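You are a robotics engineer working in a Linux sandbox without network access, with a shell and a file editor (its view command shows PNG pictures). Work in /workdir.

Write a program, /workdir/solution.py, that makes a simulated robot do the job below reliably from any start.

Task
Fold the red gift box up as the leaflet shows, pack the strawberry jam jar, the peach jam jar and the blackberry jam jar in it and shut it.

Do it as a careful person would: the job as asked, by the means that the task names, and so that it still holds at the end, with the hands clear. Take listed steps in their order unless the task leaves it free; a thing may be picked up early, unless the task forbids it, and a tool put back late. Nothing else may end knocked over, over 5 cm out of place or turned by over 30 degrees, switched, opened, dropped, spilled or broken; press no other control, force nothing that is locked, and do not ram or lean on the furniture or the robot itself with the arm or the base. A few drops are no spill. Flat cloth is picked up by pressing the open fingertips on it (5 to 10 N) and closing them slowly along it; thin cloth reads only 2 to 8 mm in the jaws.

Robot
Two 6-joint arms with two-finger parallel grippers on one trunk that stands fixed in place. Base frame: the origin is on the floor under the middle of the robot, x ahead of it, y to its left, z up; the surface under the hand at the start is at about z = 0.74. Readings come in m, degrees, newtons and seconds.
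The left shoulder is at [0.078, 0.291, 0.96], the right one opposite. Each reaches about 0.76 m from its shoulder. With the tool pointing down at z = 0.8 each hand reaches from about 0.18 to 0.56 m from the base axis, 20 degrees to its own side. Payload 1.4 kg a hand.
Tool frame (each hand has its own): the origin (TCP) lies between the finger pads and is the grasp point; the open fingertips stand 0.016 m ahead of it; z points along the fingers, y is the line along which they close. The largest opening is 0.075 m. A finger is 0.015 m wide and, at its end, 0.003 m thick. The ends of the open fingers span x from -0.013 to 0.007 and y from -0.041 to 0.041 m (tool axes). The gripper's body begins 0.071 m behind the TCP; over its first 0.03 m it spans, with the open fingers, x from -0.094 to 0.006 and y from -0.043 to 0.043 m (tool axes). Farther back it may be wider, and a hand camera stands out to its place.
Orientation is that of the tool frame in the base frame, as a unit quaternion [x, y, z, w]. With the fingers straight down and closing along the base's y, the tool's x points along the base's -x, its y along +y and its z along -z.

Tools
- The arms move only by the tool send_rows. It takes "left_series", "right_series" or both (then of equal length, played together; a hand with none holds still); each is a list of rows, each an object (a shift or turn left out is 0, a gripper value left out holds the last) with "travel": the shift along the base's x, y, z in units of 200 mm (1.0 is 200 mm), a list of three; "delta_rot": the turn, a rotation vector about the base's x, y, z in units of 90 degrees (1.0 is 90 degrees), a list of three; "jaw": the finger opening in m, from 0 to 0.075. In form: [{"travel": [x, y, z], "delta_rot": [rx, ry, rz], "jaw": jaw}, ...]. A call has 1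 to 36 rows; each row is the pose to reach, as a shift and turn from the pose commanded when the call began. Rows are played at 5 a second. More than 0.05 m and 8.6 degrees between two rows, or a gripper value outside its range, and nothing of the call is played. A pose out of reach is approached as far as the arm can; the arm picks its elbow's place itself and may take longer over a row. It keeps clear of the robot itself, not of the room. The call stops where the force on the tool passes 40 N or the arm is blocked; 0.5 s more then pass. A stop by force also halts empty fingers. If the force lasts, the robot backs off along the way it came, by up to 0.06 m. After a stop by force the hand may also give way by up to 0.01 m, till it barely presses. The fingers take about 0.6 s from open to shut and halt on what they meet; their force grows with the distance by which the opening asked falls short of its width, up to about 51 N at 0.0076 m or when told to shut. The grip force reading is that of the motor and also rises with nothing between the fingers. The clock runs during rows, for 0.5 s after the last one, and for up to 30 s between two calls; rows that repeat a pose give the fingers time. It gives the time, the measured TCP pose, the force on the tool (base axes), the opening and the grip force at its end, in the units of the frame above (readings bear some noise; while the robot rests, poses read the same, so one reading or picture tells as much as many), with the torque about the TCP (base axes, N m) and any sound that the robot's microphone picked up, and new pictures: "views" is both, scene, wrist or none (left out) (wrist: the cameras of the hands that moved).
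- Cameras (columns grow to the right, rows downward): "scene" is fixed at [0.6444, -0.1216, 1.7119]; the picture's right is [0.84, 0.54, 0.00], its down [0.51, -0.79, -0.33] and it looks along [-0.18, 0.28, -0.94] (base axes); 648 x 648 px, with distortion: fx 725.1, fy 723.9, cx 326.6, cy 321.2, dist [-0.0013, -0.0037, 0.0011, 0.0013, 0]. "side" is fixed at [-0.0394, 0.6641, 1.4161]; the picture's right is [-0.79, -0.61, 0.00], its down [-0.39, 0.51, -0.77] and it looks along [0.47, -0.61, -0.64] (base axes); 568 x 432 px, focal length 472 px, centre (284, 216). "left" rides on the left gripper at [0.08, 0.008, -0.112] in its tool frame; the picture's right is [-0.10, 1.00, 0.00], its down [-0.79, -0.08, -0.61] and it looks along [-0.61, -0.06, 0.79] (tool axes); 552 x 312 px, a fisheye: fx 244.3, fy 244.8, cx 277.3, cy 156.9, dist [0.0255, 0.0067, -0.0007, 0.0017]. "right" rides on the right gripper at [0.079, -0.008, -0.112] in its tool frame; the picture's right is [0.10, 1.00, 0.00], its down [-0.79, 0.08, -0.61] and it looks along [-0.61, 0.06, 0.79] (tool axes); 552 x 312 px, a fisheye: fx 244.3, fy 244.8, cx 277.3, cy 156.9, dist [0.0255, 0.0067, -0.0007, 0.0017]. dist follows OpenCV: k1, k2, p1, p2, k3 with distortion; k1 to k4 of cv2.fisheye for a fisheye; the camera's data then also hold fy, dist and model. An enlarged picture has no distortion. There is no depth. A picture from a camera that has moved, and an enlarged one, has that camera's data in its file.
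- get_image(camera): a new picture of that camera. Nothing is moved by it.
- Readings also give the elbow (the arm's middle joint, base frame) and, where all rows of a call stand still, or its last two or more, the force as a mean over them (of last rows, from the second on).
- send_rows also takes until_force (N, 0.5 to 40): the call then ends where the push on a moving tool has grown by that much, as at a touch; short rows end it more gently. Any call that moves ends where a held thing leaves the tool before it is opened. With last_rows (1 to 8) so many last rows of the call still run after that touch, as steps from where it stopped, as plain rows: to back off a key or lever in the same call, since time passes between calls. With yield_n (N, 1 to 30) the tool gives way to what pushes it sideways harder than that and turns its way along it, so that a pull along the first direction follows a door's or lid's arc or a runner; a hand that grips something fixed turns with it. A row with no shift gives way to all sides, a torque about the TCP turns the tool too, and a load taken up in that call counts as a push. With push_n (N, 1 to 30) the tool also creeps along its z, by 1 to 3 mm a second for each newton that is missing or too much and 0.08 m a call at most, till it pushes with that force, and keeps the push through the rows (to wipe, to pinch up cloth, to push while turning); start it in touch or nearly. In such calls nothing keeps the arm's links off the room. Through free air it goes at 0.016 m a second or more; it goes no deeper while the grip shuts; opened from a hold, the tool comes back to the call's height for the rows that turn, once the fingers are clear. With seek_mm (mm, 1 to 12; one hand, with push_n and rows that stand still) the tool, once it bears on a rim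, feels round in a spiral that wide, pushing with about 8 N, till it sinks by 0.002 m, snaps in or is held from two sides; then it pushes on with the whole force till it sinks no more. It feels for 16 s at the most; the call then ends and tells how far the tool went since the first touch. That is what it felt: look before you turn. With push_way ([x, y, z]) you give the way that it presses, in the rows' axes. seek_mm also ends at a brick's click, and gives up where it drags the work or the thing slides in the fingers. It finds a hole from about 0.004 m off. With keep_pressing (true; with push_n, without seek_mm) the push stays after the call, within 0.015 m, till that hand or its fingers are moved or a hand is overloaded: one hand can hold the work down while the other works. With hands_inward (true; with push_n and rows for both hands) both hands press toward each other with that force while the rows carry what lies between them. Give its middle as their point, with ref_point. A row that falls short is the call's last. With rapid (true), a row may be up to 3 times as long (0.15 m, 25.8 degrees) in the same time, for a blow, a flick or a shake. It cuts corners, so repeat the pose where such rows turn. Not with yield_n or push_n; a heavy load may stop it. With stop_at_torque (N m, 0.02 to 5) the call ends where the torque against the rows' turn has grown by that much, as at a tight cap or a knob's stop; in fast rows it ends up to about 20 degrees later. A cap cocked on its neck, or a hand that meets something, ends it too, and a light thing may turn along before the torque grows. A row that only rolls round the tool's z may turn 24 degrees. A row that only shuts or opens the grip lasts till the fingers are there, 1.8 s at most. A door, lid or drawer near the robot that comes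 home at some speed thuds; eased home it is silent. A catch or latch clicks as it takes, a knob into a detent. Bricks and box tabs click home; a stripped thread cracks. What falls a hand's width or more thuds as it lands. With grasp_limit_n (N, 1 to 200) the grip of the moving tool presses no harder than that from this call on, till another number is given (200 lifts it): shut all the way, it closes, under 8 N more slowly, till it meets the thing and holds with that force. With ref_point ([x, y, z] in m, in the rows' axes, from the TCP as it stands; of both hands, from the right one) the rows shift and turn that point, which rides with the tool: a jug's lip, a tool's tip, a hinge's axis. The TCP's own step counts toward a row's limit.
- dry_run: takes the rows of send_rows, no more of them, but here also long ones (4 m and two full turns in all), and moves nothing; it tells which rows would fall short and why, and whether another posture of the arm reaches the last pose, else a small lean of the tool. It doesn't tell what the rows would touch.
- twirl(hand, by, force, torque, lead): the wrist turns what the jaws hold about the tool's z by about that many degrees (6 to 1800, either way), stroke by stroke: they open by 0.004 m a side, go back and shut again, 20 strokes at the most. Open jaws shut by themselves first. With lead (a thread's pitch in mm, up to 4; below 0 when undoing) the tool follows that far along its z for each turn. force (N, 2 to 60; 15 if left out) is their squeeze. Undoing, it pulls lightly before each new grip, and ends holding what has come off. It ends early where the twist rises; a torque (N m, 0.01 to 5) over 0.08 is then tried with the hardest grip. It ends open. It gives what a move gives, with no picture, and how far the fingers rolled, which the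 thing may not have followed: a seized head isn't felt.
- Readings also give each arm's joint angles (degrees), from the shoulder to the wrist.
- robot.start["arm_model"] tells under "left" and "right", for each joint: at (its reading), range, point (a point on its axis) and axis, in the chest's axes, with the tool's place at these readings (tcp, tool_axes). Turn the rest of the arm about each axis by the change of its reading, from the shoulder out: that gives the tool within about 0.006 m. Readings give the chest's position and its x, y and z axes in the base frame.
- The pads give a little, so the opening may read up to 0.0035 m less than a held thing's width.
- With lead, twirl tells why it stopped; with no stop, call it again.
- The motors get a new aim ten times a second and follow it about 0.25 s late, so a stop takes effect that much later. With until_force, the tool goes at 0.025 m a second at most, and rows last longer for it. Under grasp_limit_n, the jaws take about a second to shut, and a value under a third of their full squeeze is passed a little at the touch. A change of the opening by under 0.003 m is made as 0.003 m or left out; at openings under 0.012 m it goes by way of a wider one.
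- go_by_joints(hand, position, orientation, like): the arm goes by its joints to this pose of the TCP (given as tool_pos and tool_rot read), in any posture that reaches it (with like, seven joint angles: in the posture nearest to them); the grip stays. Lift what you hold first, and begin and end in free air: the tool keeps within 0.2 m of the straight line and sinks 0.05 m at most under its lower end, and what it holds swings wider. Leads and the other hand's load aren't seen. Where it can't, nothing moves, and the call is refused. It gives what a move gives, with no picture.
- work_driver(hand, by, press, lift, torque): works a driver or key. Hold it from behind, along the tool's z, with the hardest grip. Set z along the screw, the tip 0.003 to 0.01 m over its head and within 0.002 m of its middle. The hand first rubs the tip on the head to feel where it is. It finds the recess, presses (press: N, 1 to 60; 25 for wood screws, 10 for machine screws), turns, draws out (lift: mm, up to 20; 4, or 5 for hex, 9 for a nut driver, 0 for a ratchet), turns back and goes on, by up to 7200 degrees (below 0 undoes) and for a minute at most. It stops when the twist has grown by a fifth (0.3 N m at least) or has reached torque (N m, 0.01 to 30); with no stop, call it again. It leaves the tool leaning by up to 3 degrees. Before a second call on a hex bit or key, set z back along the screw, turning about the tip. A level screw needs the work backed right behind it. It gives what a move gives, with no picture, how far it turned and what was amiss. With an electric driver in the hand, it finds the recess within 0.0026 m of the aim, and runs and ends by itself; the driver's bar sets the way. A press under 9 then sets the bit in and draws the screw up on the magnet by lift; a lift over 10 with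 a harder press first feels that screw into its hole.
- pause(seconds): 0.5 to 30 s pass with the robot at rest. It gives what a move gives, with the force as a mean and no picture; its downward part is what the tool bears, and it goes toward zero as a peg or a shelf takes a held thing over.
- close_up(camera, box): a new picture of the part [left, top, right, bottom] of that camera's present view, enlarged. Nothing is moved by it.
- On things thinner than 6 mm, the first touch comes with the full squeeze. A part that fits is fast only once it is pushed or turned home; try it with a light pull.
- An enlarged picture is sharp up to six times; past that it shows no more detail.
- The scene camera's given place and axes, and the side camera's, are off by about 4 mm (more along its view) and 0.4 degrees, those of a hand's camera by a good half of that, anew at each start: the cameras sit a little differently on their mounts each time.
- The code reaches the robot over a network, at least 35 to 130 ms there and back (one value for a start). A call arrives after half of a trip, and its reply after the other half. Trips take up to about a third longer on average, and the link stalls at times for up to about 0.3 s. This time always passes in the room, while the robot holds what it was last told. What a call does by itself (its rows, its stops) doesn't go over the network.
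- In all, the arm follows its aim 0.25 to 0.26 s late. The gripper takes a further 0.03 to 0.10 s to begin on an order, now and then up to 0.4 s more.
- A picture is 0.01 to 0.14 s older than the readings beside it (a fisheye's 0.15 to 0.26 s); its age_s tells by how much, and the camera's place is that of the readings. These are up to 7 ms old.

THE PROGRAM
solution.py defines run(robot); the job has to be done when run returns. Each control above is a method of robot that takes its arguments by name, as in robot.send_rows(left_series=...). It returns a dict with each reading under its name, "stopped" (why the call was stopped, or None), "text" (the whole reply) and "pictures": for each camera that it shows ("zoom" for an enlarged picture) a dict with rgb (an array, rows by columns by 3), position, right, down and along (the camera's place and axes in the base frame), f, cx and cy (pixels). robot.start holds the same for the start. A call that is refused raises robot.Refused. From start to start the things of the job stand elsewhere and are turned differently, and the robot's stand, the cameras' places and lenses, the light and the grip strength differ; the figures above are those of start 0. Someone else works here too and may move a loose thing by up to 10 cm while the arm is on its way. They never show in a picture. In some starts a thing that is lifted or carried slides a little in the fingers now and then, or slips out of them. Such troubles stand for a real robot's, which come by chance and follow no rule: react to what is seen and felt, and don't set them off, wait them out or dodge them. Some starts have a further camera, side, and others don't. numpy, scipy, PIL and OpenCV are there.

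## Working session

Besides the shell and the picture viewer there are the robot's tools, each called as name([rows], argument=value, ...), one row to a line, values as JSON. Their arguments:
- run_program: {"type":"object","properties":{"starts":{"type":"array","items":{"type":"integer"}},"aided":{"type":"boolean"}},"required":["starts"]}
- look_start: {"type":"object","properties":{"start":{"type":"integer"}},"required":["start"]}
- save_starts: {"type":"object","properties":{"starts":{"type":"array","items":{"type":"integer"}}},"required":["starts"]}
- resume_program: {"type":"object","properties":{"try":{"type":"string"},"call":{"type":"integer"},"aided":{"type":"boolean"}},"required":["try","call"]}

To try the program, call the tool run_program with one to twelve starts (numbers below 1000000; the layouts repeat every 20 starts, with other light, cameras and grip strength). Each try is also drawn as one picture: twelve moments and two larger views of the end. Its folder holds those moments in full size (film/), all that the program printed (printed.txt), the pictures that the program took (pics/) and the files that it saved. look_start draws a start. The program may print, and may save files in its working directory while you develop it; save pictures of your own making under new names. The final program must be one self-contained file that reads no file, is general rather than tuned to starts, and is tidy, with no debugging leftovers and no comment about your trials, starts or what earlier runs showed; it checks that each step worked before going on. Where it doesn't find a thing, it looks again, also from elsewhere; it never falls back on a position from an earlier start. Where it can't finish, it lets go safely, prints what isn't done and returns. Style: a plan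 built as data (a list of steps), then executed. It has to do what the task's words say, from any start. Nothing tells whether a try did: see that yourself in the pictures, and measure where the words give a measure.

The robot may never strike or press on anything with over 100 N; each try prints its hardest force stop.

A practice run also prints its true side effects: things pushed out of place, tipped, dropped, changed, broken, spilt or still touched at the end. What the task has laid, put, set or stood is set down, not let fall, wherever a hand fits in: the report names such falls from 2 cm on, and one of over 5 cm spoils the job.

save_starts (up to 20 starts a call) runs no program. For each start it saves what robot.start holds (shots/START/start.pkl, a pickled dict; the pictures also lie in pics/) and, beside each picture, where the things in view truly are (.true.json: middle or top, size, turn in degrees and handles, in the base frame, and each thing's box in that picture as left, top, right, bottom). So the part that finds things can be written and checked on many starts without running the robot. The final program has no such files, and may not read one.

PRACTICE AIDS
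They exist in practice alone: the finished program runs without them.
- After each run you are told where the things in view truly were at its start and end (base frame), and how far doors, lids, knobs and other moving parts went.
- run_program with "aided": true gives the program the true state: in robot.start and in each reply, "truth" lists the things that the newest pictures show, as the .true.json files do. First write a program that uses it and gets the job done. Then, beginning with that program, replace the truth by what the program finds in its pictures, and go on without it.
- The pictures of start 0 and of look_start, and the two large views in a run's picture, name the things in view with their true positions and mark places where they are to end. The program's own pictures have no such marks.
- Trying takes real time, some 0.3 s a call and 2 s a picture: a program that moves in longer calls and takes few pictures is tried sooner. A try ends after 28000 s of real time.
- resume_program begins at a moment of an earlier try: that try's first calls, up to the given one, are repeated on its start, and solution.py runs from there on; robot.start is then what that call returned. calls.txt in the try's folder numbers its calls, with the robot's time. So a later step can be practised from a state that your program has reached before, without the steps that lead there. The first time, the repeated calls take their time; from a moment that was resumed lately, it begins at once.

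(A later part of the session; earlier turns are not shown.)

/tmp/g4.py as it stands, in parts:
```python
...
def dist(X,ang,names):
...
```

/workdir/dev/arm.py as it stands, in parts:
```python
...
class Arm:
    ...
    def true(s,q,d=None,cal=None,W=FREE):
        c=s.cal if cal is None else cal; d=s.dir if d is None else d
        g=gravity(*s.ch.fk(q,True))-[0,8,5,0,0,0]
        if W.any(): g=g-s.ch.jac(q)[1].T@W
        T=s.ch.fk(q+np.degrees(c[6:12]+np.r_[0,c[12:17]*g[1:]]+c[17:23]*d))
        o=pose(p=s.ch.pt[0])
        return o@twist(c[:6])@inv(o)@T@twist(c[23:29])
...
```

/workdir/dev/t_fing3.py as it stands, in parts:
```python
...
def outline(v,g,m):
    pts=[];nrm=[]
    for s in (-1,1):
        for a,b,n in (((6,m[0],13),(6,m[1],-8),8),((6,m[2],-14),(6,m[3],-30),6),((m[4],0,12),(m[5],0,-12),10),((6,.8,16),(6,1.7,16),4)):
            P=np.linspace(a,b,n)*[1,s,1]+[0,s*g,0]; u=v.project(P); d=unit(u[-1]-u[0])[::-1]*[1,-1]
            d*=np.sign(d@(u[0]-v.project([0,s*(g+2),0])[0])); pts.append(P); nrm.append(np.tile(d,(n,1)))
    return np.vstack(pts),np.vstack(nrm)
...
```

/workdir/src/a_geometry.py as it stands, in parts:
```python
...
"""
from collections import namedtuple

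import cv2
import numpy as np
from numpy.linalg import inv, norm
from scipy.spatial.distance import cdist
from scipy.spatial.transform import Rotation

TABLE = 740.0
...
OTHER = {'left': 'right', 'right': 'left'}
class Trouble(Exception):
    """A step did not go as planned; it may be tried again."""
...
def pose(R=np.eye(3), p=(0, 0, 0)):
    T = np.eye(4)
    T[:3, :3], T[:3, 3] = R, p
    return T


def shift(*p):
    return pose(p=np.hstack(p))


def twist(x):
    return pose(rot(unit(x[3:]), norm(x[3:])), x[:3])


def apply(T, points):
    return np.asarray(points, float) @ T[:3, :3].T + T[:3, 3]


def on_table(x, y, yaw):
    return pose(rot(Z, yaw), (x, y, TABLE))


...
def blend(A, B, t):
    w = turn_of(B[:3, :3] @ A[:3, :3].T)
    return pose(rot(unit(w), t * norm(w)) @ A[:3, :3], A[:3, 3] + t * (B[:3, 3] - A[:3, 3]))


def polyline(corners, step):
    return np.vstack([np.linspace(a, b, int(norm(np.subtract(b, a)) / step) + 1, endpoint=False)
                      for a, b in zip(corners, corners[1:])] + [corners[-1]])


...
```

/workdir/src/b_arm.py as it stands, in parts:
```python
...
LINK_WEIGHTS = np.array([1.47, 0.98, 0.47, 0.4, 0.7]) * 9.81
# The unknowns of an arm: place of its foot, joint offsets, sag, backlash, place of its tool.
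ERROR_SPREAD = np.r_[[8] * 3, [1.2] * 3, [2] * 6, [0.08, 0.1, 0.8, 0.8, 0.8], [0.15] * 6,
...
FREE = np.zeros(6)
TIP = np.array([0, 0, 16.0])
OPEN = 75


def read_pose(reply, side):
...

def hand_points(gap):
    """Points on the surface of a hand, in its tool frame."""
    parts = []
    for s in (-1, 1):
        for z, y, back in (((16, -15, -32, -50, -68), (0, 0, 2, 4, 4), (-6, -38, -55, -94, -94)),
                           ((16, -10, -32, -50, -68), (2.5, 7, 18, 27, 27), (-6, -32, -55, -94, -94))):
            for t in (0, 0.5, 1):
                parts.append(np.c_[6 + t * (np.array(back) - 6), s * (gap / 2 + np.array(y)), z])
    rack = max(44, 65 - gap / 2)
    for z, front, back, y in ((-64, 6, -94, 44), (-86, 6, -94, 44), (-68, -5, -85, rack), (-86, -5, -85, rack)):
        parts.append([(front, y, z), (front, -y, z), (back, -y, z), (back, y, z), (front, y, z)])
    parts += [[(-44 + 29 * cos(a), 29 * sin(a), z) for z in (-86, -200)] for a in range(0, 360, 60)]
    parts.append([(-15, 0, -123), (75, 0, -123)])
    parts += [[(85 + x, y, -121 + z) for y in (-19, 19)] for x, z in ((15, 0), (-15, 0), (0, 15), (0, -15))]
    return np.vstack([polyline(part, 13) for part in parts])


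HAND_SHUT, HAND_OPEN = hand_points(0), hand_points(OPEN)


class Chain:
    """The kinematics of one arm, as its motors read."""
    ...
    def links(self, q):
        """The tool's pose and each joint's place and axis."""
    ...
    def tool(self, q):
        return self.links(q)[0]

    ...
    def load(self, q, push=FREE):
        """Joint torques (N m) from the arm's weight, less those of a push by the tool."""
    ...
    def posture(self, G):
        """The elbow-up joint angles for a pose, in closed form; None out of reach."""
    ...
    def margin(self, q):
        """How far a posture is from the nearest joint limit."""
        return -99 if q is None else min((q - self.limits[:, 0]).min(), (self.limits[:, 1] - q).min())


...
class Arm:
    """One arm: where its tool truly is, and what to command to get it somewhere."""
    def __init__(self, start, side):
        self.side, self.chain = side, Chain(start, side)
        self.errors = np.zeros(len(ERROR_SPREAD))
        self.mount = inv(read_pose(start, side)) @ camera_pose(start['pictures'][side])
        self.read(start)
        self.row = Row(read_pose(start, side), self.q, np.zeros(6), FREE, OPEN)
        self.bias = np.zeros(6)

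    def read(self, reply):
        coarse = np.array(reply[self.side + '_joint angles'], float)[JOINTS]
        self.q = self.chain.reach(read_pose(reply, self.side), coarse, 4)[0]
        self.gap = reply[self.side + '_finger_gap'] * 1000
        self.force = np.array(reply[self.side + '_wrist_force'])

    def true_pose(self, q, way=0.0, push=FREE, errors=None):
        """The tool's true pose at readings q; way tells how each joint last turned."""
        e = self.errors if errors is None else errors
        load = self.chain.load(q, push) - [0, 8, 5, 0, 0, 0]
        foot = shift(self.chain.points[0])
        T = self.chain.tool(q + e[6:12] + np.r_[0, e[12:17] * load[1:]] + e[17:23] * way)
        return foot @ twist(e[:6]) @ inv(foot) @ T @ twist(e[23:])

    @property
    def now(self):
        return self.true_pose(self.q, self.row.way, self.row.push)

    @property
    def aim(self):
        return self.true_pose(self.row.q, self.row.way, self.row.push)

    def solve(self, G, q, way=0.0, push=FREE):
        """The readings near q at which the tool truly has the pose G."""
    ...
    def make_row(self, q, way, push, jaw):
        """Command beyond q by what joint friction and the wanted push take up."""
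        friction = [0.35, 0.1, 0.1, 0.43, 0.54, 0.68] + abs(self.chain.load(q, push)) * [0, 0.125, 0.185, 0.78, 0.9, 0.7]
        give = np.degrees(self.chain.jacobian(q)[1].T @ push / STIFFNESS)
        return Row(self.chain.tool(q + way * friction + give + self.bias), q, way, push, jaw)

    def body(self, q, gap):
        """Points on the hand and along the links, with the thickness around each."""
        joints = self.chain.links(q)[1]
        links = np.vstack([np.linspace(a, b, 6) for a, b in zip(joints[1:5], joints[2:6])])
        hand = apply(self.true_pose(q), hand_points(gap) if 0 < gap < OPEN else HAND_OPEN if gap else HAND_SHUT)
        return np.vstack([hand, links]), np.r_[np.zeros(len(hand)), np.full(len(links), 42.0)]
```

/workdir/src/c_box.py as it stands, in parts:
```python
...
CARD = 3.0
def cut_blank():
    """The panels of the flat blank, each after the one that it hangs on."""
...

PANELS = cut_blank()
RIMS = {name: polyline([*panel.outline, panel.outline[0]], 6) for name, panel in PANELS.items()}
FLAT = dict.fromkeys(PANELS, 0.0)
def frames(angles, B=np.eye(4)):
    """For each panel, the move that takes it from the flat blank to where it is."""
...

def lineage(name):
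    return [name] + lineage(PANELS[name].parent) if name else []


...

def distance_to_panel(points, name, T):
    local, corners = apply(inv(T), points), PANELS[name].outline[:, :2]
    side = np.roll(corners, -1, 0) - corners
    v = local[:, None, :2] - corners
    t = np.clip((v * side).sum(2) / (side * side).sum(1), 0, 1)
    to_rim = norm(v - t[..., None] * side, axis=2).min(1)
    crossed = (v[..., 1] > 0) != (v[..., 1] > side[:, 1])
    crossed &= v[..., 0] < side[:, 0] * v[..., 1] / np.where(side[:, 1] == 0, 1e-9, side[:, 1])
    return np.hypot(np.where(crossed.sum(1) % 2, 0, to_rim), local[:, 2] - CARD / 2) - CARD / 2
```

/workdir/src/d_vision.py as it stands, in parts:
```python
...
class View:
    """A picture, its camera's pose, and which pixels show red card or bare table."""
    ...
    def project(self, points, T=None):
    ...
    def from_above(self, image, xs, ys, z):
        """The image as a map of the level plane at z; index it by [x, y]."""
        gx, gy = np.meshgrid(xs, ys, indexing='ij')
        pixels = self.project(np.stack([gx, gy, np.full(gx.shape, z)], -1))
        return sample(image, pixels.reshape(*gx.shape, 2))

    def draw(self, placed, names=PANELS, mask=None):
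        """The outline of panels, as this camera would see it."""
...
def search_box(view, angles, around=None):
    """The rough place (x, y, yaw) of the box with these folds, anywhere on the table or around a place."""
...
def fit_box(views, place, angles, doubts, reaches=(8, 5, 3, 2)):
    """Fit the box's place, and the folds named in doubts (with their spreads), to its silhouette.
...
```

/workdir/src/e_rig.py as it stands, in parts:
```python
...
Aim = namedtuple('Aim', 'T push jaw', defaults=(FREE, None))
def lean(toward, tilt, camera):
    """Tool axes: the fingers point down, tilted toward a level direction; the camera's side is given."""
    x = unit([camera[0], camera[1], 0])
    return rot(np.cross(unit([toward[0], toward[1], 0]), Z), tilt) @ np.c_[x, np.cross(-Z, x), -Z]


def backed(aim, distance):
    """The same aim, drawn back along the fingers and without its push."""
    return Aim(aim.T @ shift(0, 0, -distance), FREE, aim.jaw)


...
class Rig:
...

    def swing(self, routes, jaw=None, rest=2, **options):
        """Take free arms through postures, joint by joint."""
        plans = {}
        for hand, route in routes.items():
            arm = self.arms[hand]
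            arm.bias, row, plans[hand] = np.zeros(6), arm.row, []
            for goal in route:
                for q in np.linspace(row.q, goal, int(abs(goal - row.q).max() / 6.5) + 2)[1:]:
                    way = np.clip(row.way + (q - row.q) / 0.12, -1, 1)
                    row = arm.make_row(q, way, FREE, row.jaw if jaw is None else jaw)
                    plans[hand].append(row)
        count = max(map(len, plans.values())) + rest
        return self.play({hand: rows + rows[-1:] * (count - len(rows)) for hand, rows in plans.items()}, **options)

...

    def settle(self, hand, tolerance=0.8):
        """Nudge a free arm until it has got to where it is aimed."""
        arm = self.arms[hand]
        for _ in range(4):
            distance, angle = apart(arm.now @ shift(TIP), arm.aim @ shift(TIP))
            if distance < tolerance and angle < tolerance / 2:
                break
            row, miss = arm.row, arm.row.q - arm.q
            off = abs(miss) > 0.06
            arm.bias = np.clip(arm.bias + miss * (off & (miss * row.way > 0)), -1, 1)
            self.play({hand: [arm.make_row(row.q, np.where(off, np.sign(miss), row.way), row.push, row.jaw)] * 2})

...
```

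View /tmp/lay.png

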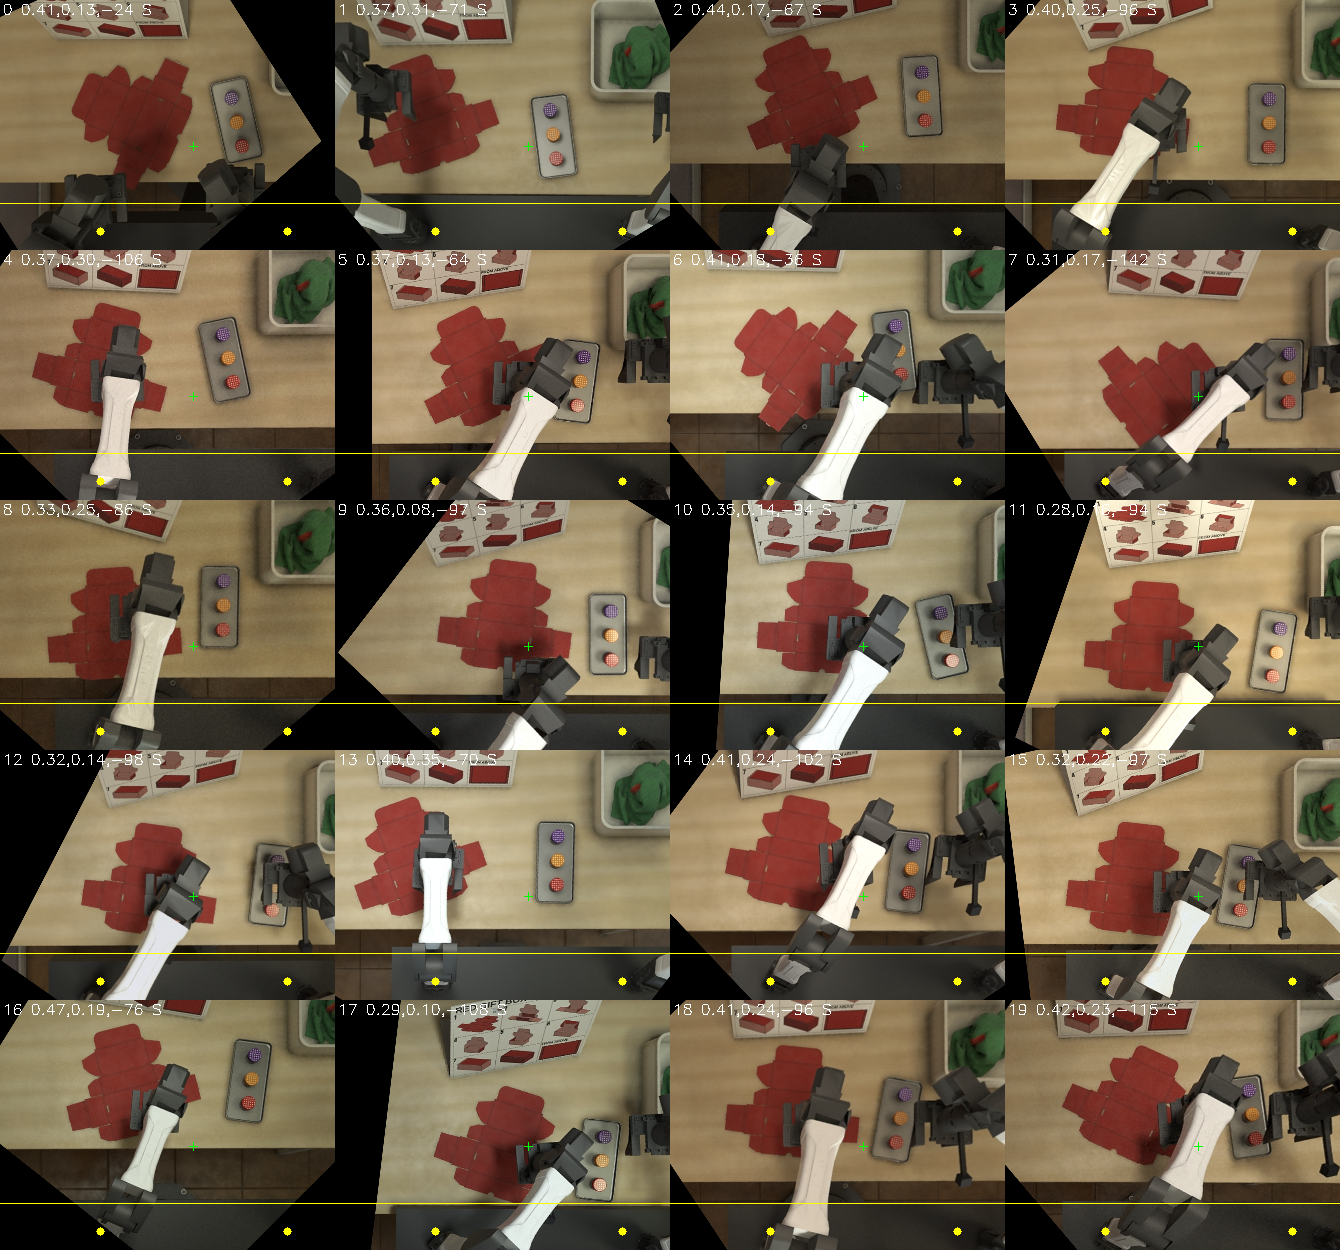

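```bash
cd /workdir; ls runs | tail -20 | tr '\n' ' '; cut -c1-210 runs/064*/printed.txt; echo; cut -c1-210 runs/065*/printed.txt; grep -n "" runs/064*/calls.txt | sed -n '255,275p' | cut -c1-100; ls dev/state | tail -8
```

```text
058_start10 059_start10 060_start10 061_start10 062_start10 063_start10 064_start10 065_start10 066_start0 066_start1 066_start10 066_start11 066_start13 066_start16 066_start17 066_start19 066_start2 066_start6 066_start7 066_start9   check left {'joints': (31, 0), 'arms': (180, 3), 'mount': (200, 3)}
a95 l(-84,23,34) F(-2,3,-3) g0.0 back=74.7 ear_bL=104.4 box -1,-2,0,1,0 
a170 l(-59,57,26) F(-2,-4,2) g0.0 back=49.7 ear_bL=172.0 box -1,-2,0,1,0 
out l(-129,0,89) F(2,-0,-3) g0.0 ear_bL=91.4 box -1,-2,0,1,0 
  check left {'joints': (36, 3), 'arms': (111, 3), 'mount': (83, 0)}
a95 l(-80,-20,33) F(-0,-3,1) g0.0 back=60.2 ear_fL=121.4 box -0,0,0,1,0 
a170 l(-60,-40,27) F(-4,5,-1) g0.0 ear_fL=172.0 box -0,0,0,2,0 
out l(-132,-0,88) F(1,0,-2) g0.0 ear_fL=94.8 box -0,0,0,1,0 
behind l(-83,144,122) F(-6,2,4) g0.0 back=59.6 lid=-0.0 tuck=18.9 box 3,4,-3,1,0 
pull l(-61,41,123) F(-1,5,-0) g0.0 front=92.3 back=93.0 lid=3.3 tuck=19.4 box 3,3,-2,4,3 
out l(-186,-7,132) F(-1,3,0) g0.0 front=89.2 back=79.7 lid=1.4 box 2,2,-1,1,0 
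MARK  clock 497.5
under l(-205,-13,4) F(-2,-0,3) g59.7 box 0,0,-0,1,0 
b70 l(-94,-12,95) F(-1,-1,-1) g59.7 outerL=67.1 topL=11.4 innerL=47.4 box 0,0,-0,1,0 
pinch l(-137,-13,40) F(3,-4,0) g2.3 outerL=41.2 topL=-0.4 innerL=6.1 box -0,-1,-0,2,0 
   KEY the left forearm leant on something, up to 12 N 
creased l(-149,-15,10) F(-5,-4,5) g2.6 back=70.2 outerL=4.5 topL=90.2 innerL=9.5 box 5,5,-4,2,0 
   KEY the left forearm leant on something, up to 11 N 
open l(-145,-15,28) F(0,0,3) g30.4 outerL=24.6 topL=47.0 innerL=16.2 box 2,1,-1,1,0 
wide l(-141,-11,21) F(-0,3,-1) g74.9 outerL=25.4 box 2,1,-1,1,0 
b87 l(-101,-9,53) F(-2,2,-2) g74.9 outerL=79.0 box 2,1,-1,1,0 
g20 l(-91,-4,35) F(1,-1,6) g20.5 back=72.1 ear_fL=93.9 ear_bL=89.2 outerL=89.5 topL=88.8 innerL=68.1 box 2,1,-1,1,0 
rock l(-87,-4,35) F(-9,-6,9) g15.8 ear_fL=96.7 ear_bL=92.7 outerL=90.7 topL=83.5 innerL=80.6 box 2,1,-1,1,0 
hard l(-90,-4,36) F(3,3,4) g8.6 ear_fL=89.4 ear_bL=89.4 outerL=90.0 topL=69.1 innerL=110.9 box 2,1,-1,2,0 
MARK  clock 554.9
light l(-90,-4,36) F(1,2,3) g9.2 topL=69.6 innerL=110.4 box 2,1,-1,1,0 
   KEY heard click
press l(-90,-3,35) F(1,-4,13) g9.2 topL=80.4 innerL=100.0 box 2,1,-1,1,0 click
stay l(-90,-3,35) F(3,2,6) g8.9 box 2,1,-1,1,0 
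MARK  clock 560.0
unclamped r(85,-50,80) F(-2,3,-1) g29.7 topL=81.0 innerL=99.4 box 0,0,-0,2,1 
free r(170,-41,128) F(-0,-0,-3) g29.7 lid=0.9 box 0,0,-0,2,1 
MARK  clock 569.8
under r(207,-10,4) F(2,-4,2) g59.7 box -0,-1,-0,3,1 
b70 r(96,-10,94) F(4,-4,1) g59.7 ear_fR=87.0 outerR=66.2 topR=10.2 innerR=45.7 box -0,-1,-0,3,1 
pinch r(136,-14,41) F(-0,-1,2) g2.3 ear_fR=85.4 outerR=39.2 topR=1.2 innerR=5.2 box -1,-1,-0,3,1 
creased r(147,-12,16) F(5,-4,6) g2.6 topL=80.0 innerL=100.4 outerR=14.9 topR=85.9 innerR=10.4 box -2,0,-0,1,0 
open r(143,-13,23) F(-4,4,-2) g30.4 topL=80.5 innerL=99.9 outerR=28.2 topR=44.3 innerR=15.7 box -1,-1,-0,2,0 
wide r(137,-8,20) F(-3,3,-2) g74.6 ear_fR=88.1 box -1,-2,-0,2,1 
b87 r(103,-9,45) F(5,-3,0) g74.6 outerR=73.6 topR=43.8 box -1,-2,-0,3,1 
g20 r(94,-6,40) F(-4,0,5) g58.7 innerL=100.0 ear_fR=87.2 ear_bR=97.5 outerR=67.5 topR=13.1 innerR=104.4 box -10,-0,-0,1,0 
rock r(84,-8,40) F(4,-4,5) g58.7 ear_fR=87.8 ear_bR=113.0 outerR=73.7 topR=12.7 box -10,2,1,1,0 
hard r(89,-7,40) F(-4,0,3) g58.7 ear_fR=87.1 ear_bR=95.5 outerR=66.9 topR=13.3 box -10,2,1,1,0 
MARK  clock 624.0
light r(88,-7,40) F(-4,1,3) g59.7 outerR=66.3 topR=19.2 innerR=98.8 box -9,2,1,1,0 
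press r(87,-8,39) F(-2,-0,9) g59.7 box -9,2,1,1,0 
press r(87,-8,39) F(-2,-1,13) g59.7 box -9,2,1,1,0 
press r(87,-8,38) F(-0,-0,14) g59.7 box -9,2,1,1,0 
open r(83,-1,45) F(2,-2,0) g58.7 ear_bR=91.2 outerR=67.4 topR=13.2 innerR=103.7 box -9,2,1,2,0 
out r(67,-2,95) F(-3,9,-7) g58.7 ear_fL=89.9 ear_bL=90.1 outerL=90.4 topL=89.9 innerL=90.6 outerR=64.7 topR=1.1 box 21,-16,-4,25,15 
MARK  clock 636.4
unclamped l(-106,1,101) F(5,2,-2) g30.0 ear_fL=89.4 ear_bL=89.4 wingL=0.0 outerL=89.7 topL=75.8 innerL=103.3 ear_fR=76.3 outerR=10.6 topR=31.6 innerR=102.9 box 45,-17,5,85,32 
MARK  clock 648.4

under r(206,-10,3) F(2,-4,2) g59.7 box -0,-1,-0,3,1 
b70 r(96,-11,94) F(4,-5,1) g59.7 ear_fR=87.1 outerR=66.5 topR=10.4 innerR=46.4 box -0,-1,-0,3,1 
pinch r(139,-11,40) F(-1,-1,3) g2.3 ear_fR=85.4 outerR=38.9 topR=-0.5 innerR=7.8 box -3,-1,-0,2,1 
creased r(149,-11,8) F(5,-3,2) g2.3 topL=80.4 innerL=100.0 outerR=4.2 topR=89.3 innerR=10.7 box -3,0,1,1,0 
open r(146,-10,26) F(-4,3,-2) g30.4 innerL=99.6 outerR=23.5 topR=46.1 innerR=17.7 box -3,-1,-0,2,0 
wide r(141,-8,20) F(-3,4,-1) g74.6 ear_fR=87.0 box -3,-1,-0,2,0 
b87 r(94,-12,53) F(3,-3,2) g74.6 ear_fR=89.0 outerR=86.4 box -3,-1,-0,3,1 
close r(88,-11,63) F(2,-5,5) g45.5 outerL=89.6 topL=80.3 innerL=100.1 ear_fR=89.8 outerR=90.4 box -4,-1,-0,1,0 
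close r(85,-10,62) F(5,-5,4) g45.5 topR=58.5 box -5,0,1,1,0 
close r(84,-9,61) F(5,-5,4) g42.6 topR=68.6 box -5,0,1,1,0 
close r(86,-7,60) F(5,-6,6) g37.6 ear_fR=89.3 outerR=89.0 topR=80.2 box -5,0,1,1,0 
close r(82,-9,59) F(-2,-4,15) g29.7 ear_fR=89.7 ear_bR=90.6 outerR=90.3 topR=86.4 box -5,0,1,1,0 
close r(82,-8,58) F(-3,-2,10) g19.5 box -5,0,1,1,0 
g20 r(82,-8,58) F(-3,-2,10) g19.5 box -5,0,1,1,0 
rock r(88,-8,58) F(5,-7,11) g0.0 topR=87.8 innerR=19.1 box -8,3,2,1,0 
hard r(87,-9,58) F(-3,-2,10) g0.0 box -8,3,2,1,0 
MARK  clock 625.8
light r(87,-9,58) F(-2,-2,9) g0.0 box -8,3,2,1,0 
press r(86,-10,57) F(-1,-2,16) g0.0 topR=89.9 box -8,3,2,1,0 
press r(85,-9,56) F(0,-4,19) g0.0 box -8,3,2,1,0 
press r(85,-9,56) F(2,-5,22) g0.0 box -8,3,2,1,0 
open r(80,-0,69) F(1,-1,-1) g25.1 ear_fR=89.1 outerR=87.0 topR=61.7 innerR=24.2 box -8,3,2,2,0 
out r(82,-47,129) F(-2,2,0) g25.1 back=70.7 ear_fR=85.4 topR=52.2 box -8,3,2,2,0 
MARK  clock 637.8
unclamped l(-86,-32,91) F(1,4,-1) g30.0 topL=79.8 innerL=99.4 outerR=51.4 box 2,1,-1,1,0 
free l(-171,-44,129) F(1,-4,-1) g30.0 box 2,1,-1,1,0 
MARK  clock 649.7
255:255 556.3 s send_rows
256:256 557.7 s send_rows
257:257 558.9 s send_rows
258:258 560.0 s pause
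259:259 561.7 s send_rows
260:260 563.5 s send_rows
261:261 565.3 s send_rows
262:262 568.6 s send_rows
263:263 568.7 s get_image
264:264 569.8 s pause
265:265 572.4 s send_rows
266:266 573.9 s send_rows
267:267 574.9 s send_rows
268:268 575.9 s send_rows
269:269 576.9 s send_rows
270:270 577.9 s send_rows
271:271 578.9 s send_rows
272:272 580.5 s send_rows
273:273 585.4 s send_rows
274:274 589.1 s send_rows
275:275 590.5 s send_rows
625.8_641.pkl
63.7.pkl
636.4_649.pkl
637.8_652.pkl
648.4_481.pkl
649.7_490.pkl
73.2_543.pkl
80.7.pkl
```

```bash
cd /workdir; python3 - <<'E'
import re
p='src/b_arm.py'; s=open(p).read()
a=s.index('# The unknowns of an arm'); b=s.index('FREE = ')
s=s[:a]+'''# What lies between a motor's reading and its link: sag per N m, free play, backlash.
SAG = np.array([0, 0.045, 0.01, 0.35, 0.2, 0.3])
PLAY = np.array([0, 0, 0, 0.15, 0.15, 0.15])
BACKLASH = np.array([0.14, 0.06, 0.02, 0.075, 0.09, 0.12])
# The unknowns of an arm: the pose of its foot, its joints' offsets, the pose of its camera.
ERROR_MEAN = np.r_[0, 0, -1.3, 0, -0.8, 0, 0, 0.55, np.zeros(10)]
ERROR_SPREAD = np.r_[14, 6, 2, 0.25, 0.3, 0.35, 0.35, 0.15, 0.35, 2.2, 1.7, 1.6, 2.3, 1.3, 2, 0.2, 0.2, 0.2]
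'''+s[b:]
s=s.replace('self.errors = np.zeros(len(ERROR_SPREAD))','self.errors = ERROR_MEAN')
a=s.index('        load = self.chain.load(q, push) - [0, 8'); b=s.index('    @property\n    def now')
s=s[:a]+'''        load = self.chain.load(q, push)
        bent = q + e[6:12] + SAG * (load - [0, 8, 5, 0, 0, 0]) + PLAY * np.tanh(load / 0.1) - BACKLASH * way
        foot = shift(self.chain.points[0])
        return foot @ twist(e[:6]) @ inv(foot) @ self.chain.tool(bent)

    def camera(self, q, way, push=FREE, errors=None):
        e = self.errors if errors is None else errors
        return self.true_pose(q, way, push, e) @ twist(e[12:]) @ self.mount

'''+s[b:]
s=s.replace('for t in (0, 0.5, 1):','for t in (0, 0.33, 0.67, 1):')
s=s.replace('''        hand = apply(self.true_pose(q), hand_points(gap) if 0 < gap < OPEN else HAND_OPEN if gap else HAND_SHUT)
        return np.vstack([hand, links]), np.r_[np.zeros(len(hand)), np.full(len(links), 42.0)]''','''        return apply(self.true_pose(q), hand_points(round(gap))), links''')
s=s.replace('"""Points on the hand and along the links, with the thickness around each."""','"""Points on the hand\'s surface, and points along the middle of the links."""')
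s=s.replace('HAND_SHUT, HAND_OPEN = hand_points(0), hand_points(OPEN)\n\n\n','')
s=s.replace('def hand_points(gap):','@lru_cache(maxsize=None)\ndef hand_points(gap):')
s=s.replace('OPEN = 75\n','OPEN = 75\nLINK_RADIUS = 42\n')
s=s.replace('np.linspace(a, b, 6) for a, b in zip(joints[1:5], joints[2:6])','np.linspace(a, b, 8) for a, b in zip(joints[1:5], joints[2:6])')
open(p,'w').write(s)
p='src/a_geometry.py'; s=open(p).read()
s=s.replace('from collections import namedtuple\n','from collections import namedtuple\nfrom functools import lru_cache\n').replace('from scipy.spatial.distance import cdist\n','from scipy.spatial import cKDTree\nfrom scipy.spatial.distance import cdist\n')
open(p,'w').write(s)
p='src/c_box.py'; s=open(p).read()
a=s.index('def distance_to_panel'); open('dev/dist.py','w').write(s[a:]); s=s[:a].rstrip()+'\n\n\n'
s=s.replace('''PANELS = cut_blank()
''','''def fill(outline, step=5):
    """Points all over a panel."""
    low, high = outline.min(0), outline.max(0)
    contour = outline[:, :2].astype('f4')
    grid = [(x, y, CARD / 2) for x in np.arange(low[0], high[0], step) for y in np.arange(low[1], high[1], step)
            if cv2.pointPolygonTest(contour, (float(x), float(y)), False) > 0]
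    return np.vstack([polyline([*outline, outline[0]], step), *grid])


PANELS = cut_blank()
FACES = {name: fill(panel.outline) for name, panel in PANELS.items()}
''')
s=s.replace('''def lineage(name):''','''def surface(angles, B=np.eye(4)):
    return np.vstack([apply(T, FACES[name]) for name, T in frames(angles, B).items()])


def lineage(name):''')
open(p,'w').write(s)
E
python3 - <<'E'
import pickle,glob,cv2,numpy as np
ims=[]
for d in sorted(glob.glob('/workdir/runs/066_start*')):
    log=pickle.load(open(d+'/log.pkl','rb')); z=log['jars']['pictures']['zoom']['rgb']; s=log['scene']['pictures']['scene']['rgb']
    ims.append(cv2.resize(s,(430,430),interpolation=cv2.INTER_AREA))
print(z.shape,s.shape)
ims[-1]=cv2.resize(z,(430,430),interpolation=cv2.INTER_AREA)
cv2.imwrite('/tmp/m.png',np.vstack([np.hstack(ims[i:i+4]) for i in (0,4,8)])[...,::-1])
E
```

```text
(648, 648, 3) (648, 648, 3)
```

View /tmp/m.png

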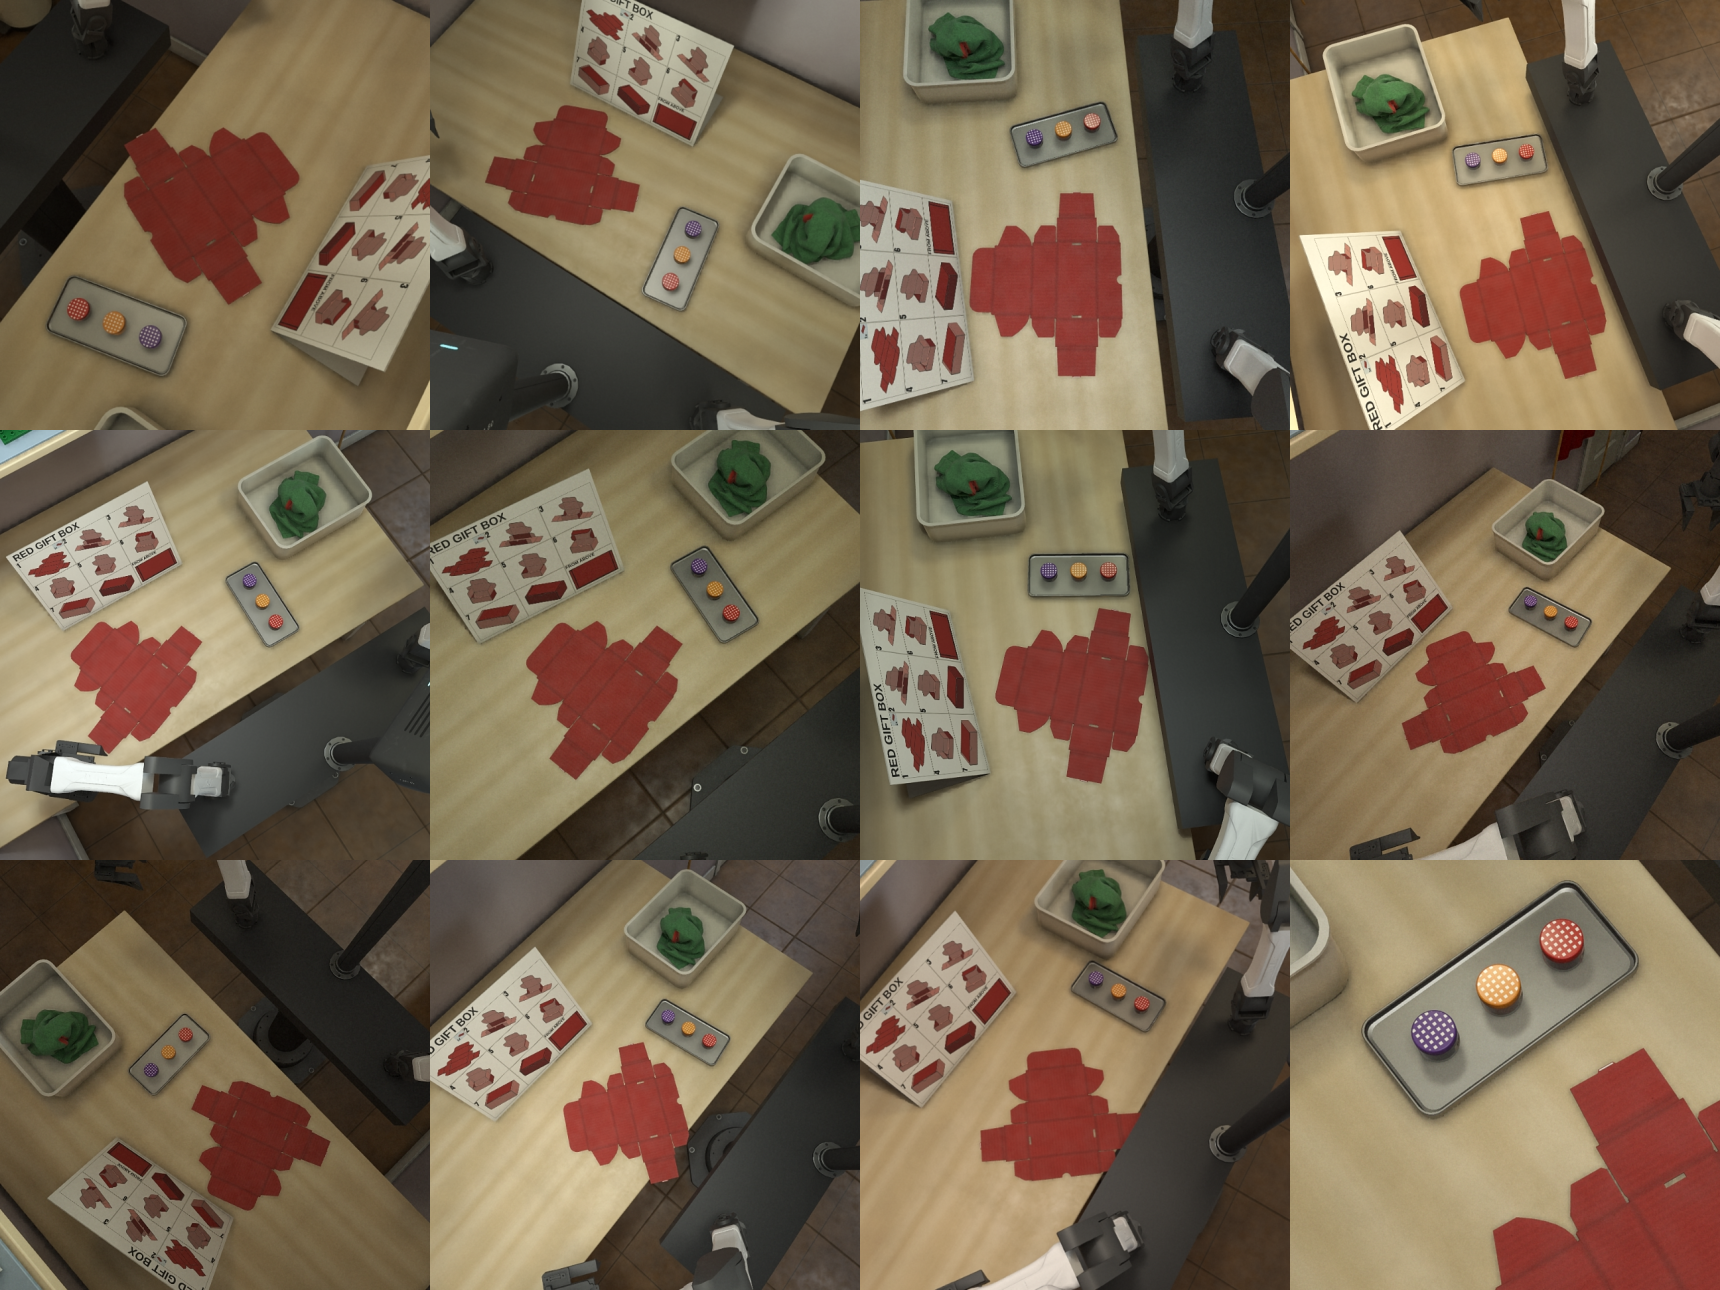

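```bash
cd /workdir; cat > src/f_room.py <<'E'
# ---------------------------------------------------------------- the room

class Room:
    """The table's front edge, and how far each spot on the table is from something low or tall."""
    CELL = 5
    XS, YS = np.arange(100, 860, CELL), np.arange(-700, 800, CELL)
    LOW, TALL = TABLE + 42, TABLE + 230

    def __init__(self):
        self.edge = 0.0
        self.taken = self.low = np.zeros((len(self.XS), len(self.YS)), bool)
        self.measure()

    def survey(self, view, known, jars):
        """Map what is neither bare table nor among the known pixels; the tray is what lies under the jars."""
        def mapped(image):
            return view.from_above(image, self.XS, self.YS, TABLE) > 0.5
        green = view.rgb[..., 1]
        bare, known = mapped(view.wood & (green > 0.5 * np.median(green[view.wood]))), mapped(known)
        seen = mapped(np.ones(green.shape)) & ~known
        ahead = abs(self.YS) < 450
        share = (bare & seen)[:, ahead].sum(1) / (seen[:, ahead].sum(1) + 5)
        self.edge = self.XS[np.argmax(share > 0.5)]
        taken = (seen & ~bare & (self.XS[:, None] > self.edge + 10)).astype('u1')
        taken = cv2.morphologyEx(taken, cv2.MORPH_CLOSE, np.ones((5, 5)))
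        self.taken = cv2.morphologyEx(taken, cv2.MORPH_OPEN, np.ones((4, 4))) > 0
        cells = np.stack(np.meshgrid(self.XS, self.YS, indexing='ij'), -1)
        self.low = np.any([norm(cells - jar[:2], axis=2) < 115 for jar in jars], axis=0)
        self.measure()

    def measure(self):
        self.spaces = [np.minimum(cv2.distanceTransform((~(self.taken & kind)).astype('u1'), cv2.DIST_L2, 5), 99)
                       * self.CELL for kind in (self.low, ~self.low)]

    def clearance(self, points):
        """Each point's distance from the things on the table."""
        i, j = (np.clip(np.round((points[..., k] - axis[0]) / self.CELL), 0, len(axis) - 1).astype(int)
                for k, axis in enumerate((self.XS, self.YS)))
        return np.minimum(*(np.hypot(space[i, j], np.maximum(points[..., 2] - top, 0))
                            for space, top in zip(self.spaces, (self.LOW, self.TALL))))


def trunk_clearance(points, shoulders):
    """How far a hand stays out of the space that the robot keeps free round its stand and shoulders."""
    stand = np.hypot(np.maximum(points[:, 0] - 155, 0), np.maximum(points[:, 2] - 910, 0)) - 28
    columns = np.hypot(cdist(points[:, :2], shoulders[:, :2]).min(1), np.maximum(points[:, 2] - 1050, 0)) - 100
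    return min(stand.min(), columns.min())


class Space:
    """What one arm has to keep clear of."""

    def __init__(self, job, hand, card=None):
        self.arm, self.room = job.arms[hand], job.room
        other = job.arms[OTHER[hand]]
        self.shoulders = np.array([arm.chain.points[0] for arm in job.arms.values()])
        self.other = [cKDTree(points) for points in other.body(other.q, other.gap)]
        self.card = None if card is None else cKDTree(card)

    def standing(self, hand, links):
        """The arm's distance from what never moves."""
        return min(self.room.clearance(hand).min(), self.room.clearance(links).min() - LINK_RADIUS,
                   trunk_clearance(hand, self.shoulders) + 8)

    def clearance(self, q, gap):
        parts = self.arm.body(q, gap)
        found = [self.standing(*parts), parts[0][:, 2].min() - TABLE]
        for points, radius in zip(parts, (0, LINK_RADIUS)):
            for tree, thickness in zip([*self.other, self.card], (18, 18 + LINK_RADIUS, CARD / 2)):
                if tree is not None:
                    near = tree.query(points, distance_upper_bound=radius + thickness + 30)[0].min()
                    found.append(near - radius - thickness)
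        return min(found)

    def route(self, start, goal, gap):
        """Postures that lead from start to goal, with straight joint moves between them."""
        chain, stops = self.arm.chain, [start, goal]
        for q in (start, goal):
            T = chain.tool(q)
            level = (T[:3, 3] - chain.points[0]) * [1, 1, 0]
            upright = pose(lean(X, 0, -level), T[:3, 3])
            home = (np.array([330, chain.points[0, 1] * 1.25, 1000]) - T[:3, 3])
            for back, move, straighten in ((45, 0 * Z, 0), (0, 50 * Z, 0), (50, 60 * Z, 0), (110, 20 * Z, 0),
                                           (0, 130 * Z, 0.3), (40, 170 * Z, 0.6), (0, home, 0), (0, home, 1)):
                stops.append(chain.posture(shift(move) @ blend(T, upright, straighten) @ shift(0, 0, -back)))
        stops = np.array(stops[:2] + [q for q in stops[2:] if chain.margin(q) > 3])
        at_ends = np.array([self.clearance(q, gap) for q in (start, goal)]) - 2
        weight = np.array([8, 8, 6, 4, 4, 1.5])     # about how many mm the hand goes for a degree of each joint

        def is_free(a, b):
            way = np.linspace(a, b, int(norm((b - a) * weight) / 18) + 2)
            needed = np.minimum(14, (at_ends + 0.12 * cdist(way * weight, stops[:2] * weight)).min(1))
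            return all(self.clearance(way[k], gap) > needed[k] for k in np.argsort(np.arange(len(way)) % 4))
        costs, free = cdist(stops, stops, 'chebyshev') + 10, set()
        while True:
            before = dijkstra(costs, indices=0, return_predecessors=True)[1]
            if before[1] < 0:
                raise Trouble(f'no free way for the {self.arm.side} arm')
            path = [1]
            while path[0]:
                path.insert(0, before[path[0]])
            for leg in zip(path, path[1:]):
                if leg not in free and not is_free(*stops[list(leg)]):
                    costs[leg] = np.inf
                    break
                free.add(leg)
            else:
                return stops[path[1:]]


E
sed -i 's/^from scipy.spatial import cKDTree/from scipy.sparse.csgraph import dijkstra\nfrom scipy.spatial import cKDTree/' src/a_geometry.py
python3 - <<'E'
p='/workdir/src/e_rig.py'; s=open(p).read()
s=s.replace('''def backed(aim, distance):''','''def at(place, R, point=TIP, force=None, jaw=None):
    """The aim that puts a point of the tool at a place, pushing there with a force."""
    push = FREE if force is None else np.r_[force, np.cross(R @ point, force) / 1000]
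    return Aim(pose(R, place - R @ point), push, jaw)


def fingertip(R, toward, gap, corner=0):
    """The end of the pad of the finger that lies toward a direction."""
    return TIP + [corner, np.sign(R[:, 1] @ toward) * gap / 2, 0]


def placed(B, aim):
    return Aim(B @ aim.T, (aim.push.reshape(2, 3) @ B[:3, :3].T).ravel(), aim.jaw)


def backed(aim, distance):''')
s=s.replace('''    def swing(self, routes, jaw=None, rest=2, **options):
        """Take free arms through postures, joint by joint."""''','''    def swing(self, routes, jaw=None, rest=2, **options):
        """Take free arms through postures, joint by joint; the fingers go to jaw at the end."""''')
s=s.replace('''                    row = arm.make_row(q, way, FREE, row.jaw if jaw is None else jaw)
                    plans[hand].append(row)
        count = max(map(len, plans.values())) + rest''','''                    row = arm.make_row(q, way, FREE, row.jaw)
                    plans[hand].append(row)
                plans[hand].append(row)
            plans[hand].append(row if jaw is None else row._replace(jaw=jaw))
        count = max(map(len, plans.values())) + rest - 2''')
s=s.replace('''    def settle(self, hand, tolerance=0.8):
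        """Nudge a free arm until it has got to where it is aimed."""''','''    def settle(self, hand, tolerance=0.8, limit=1):
        """Nudge an arm until it has got to where it is aimed, by at most limit degrees a joint."""''')
s=s.replace("(miss * row.way > 0)), -1, 1)","(miss * row.way > 0)), -limit, limit)")
open(p,'w').write(s.rstrip()+'\n\n\n')
E
cat > dev/t_room.py <<'E'
import pickle,glob,time,sys,json
exec(''.join(open(f).read() for f in sorted(glob.glob('/workdir/src/[a-f]_*.py'))))
ims=[]
for d in sorted(glob.glob('/workdir/runs/066_start*')):
    n=int(d.split('start')[1]); log=pickle.load(open(d+'/log.pkl','rb')); v=View(log['scene']['pictures']['scene'])
    place=fit_box([v],search_box(v,FLAT),FLAT,{})[0]; B=on_table(*place)
    th={t['name']:t for f in glob.glob(f'/workdir/shots/{n}/pics/*.true.json') for t in json.load(open(f))['things']}
    jars=[np.array(t['centre'])*1000 for k,t in th.items() if 'jam' in k]
    known=cv2.dilate(v.draw(frames(FLAT,B)),np.ones((7,7)))
    for h,s in (('left',1),('right',-1)):
        a=Arm(log['start'],h); q=a.chain.posture(pose(lean(X,0,(-0.6,-s*0.8)),(230,s*540,980)))
        for P,r in zip(a.body(q,75),(25,65)):
            for u,dist in zip(v.project(P),norm(P-v.T[:3,3],axis=1)): cv2.circle(known,tuple(int(c) for c in np.clip(u,-999,1999)),int(r*v.picture['f']/dist),1,-1)
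    R=Room(); R.survey(v,known,jars)
    im=v.from_above(v.rgb,R.XS,R.YS,TABLE); im[R.taken&R.low]+=[0,0,120]; im[R.taken&~R.low]+=[0,120,120]; im[R.XS==R.edge]=255
    ims.append(im[::-1,::-1,::-1].clip(0,255).astype('u1')); print(n,R.edge,len(jars),end='; ')
cv2.imwrite('/tmp/m.png',cv2.resize(np.vstack([np.hstack(ims[i:i+3]) for i in (0,3,6,9)]),None,fx=1.4,fy=1.4))
E
python3 dev/t_room.py
```

```text
0 220 3; 1 180 3; 10 185 3; 11 165 3; 13 230 3; 16 330 3; 17 145 3; 19 220 3; 2 280 3; 6 280 3; 7 170 3; 9 180 3; 
```

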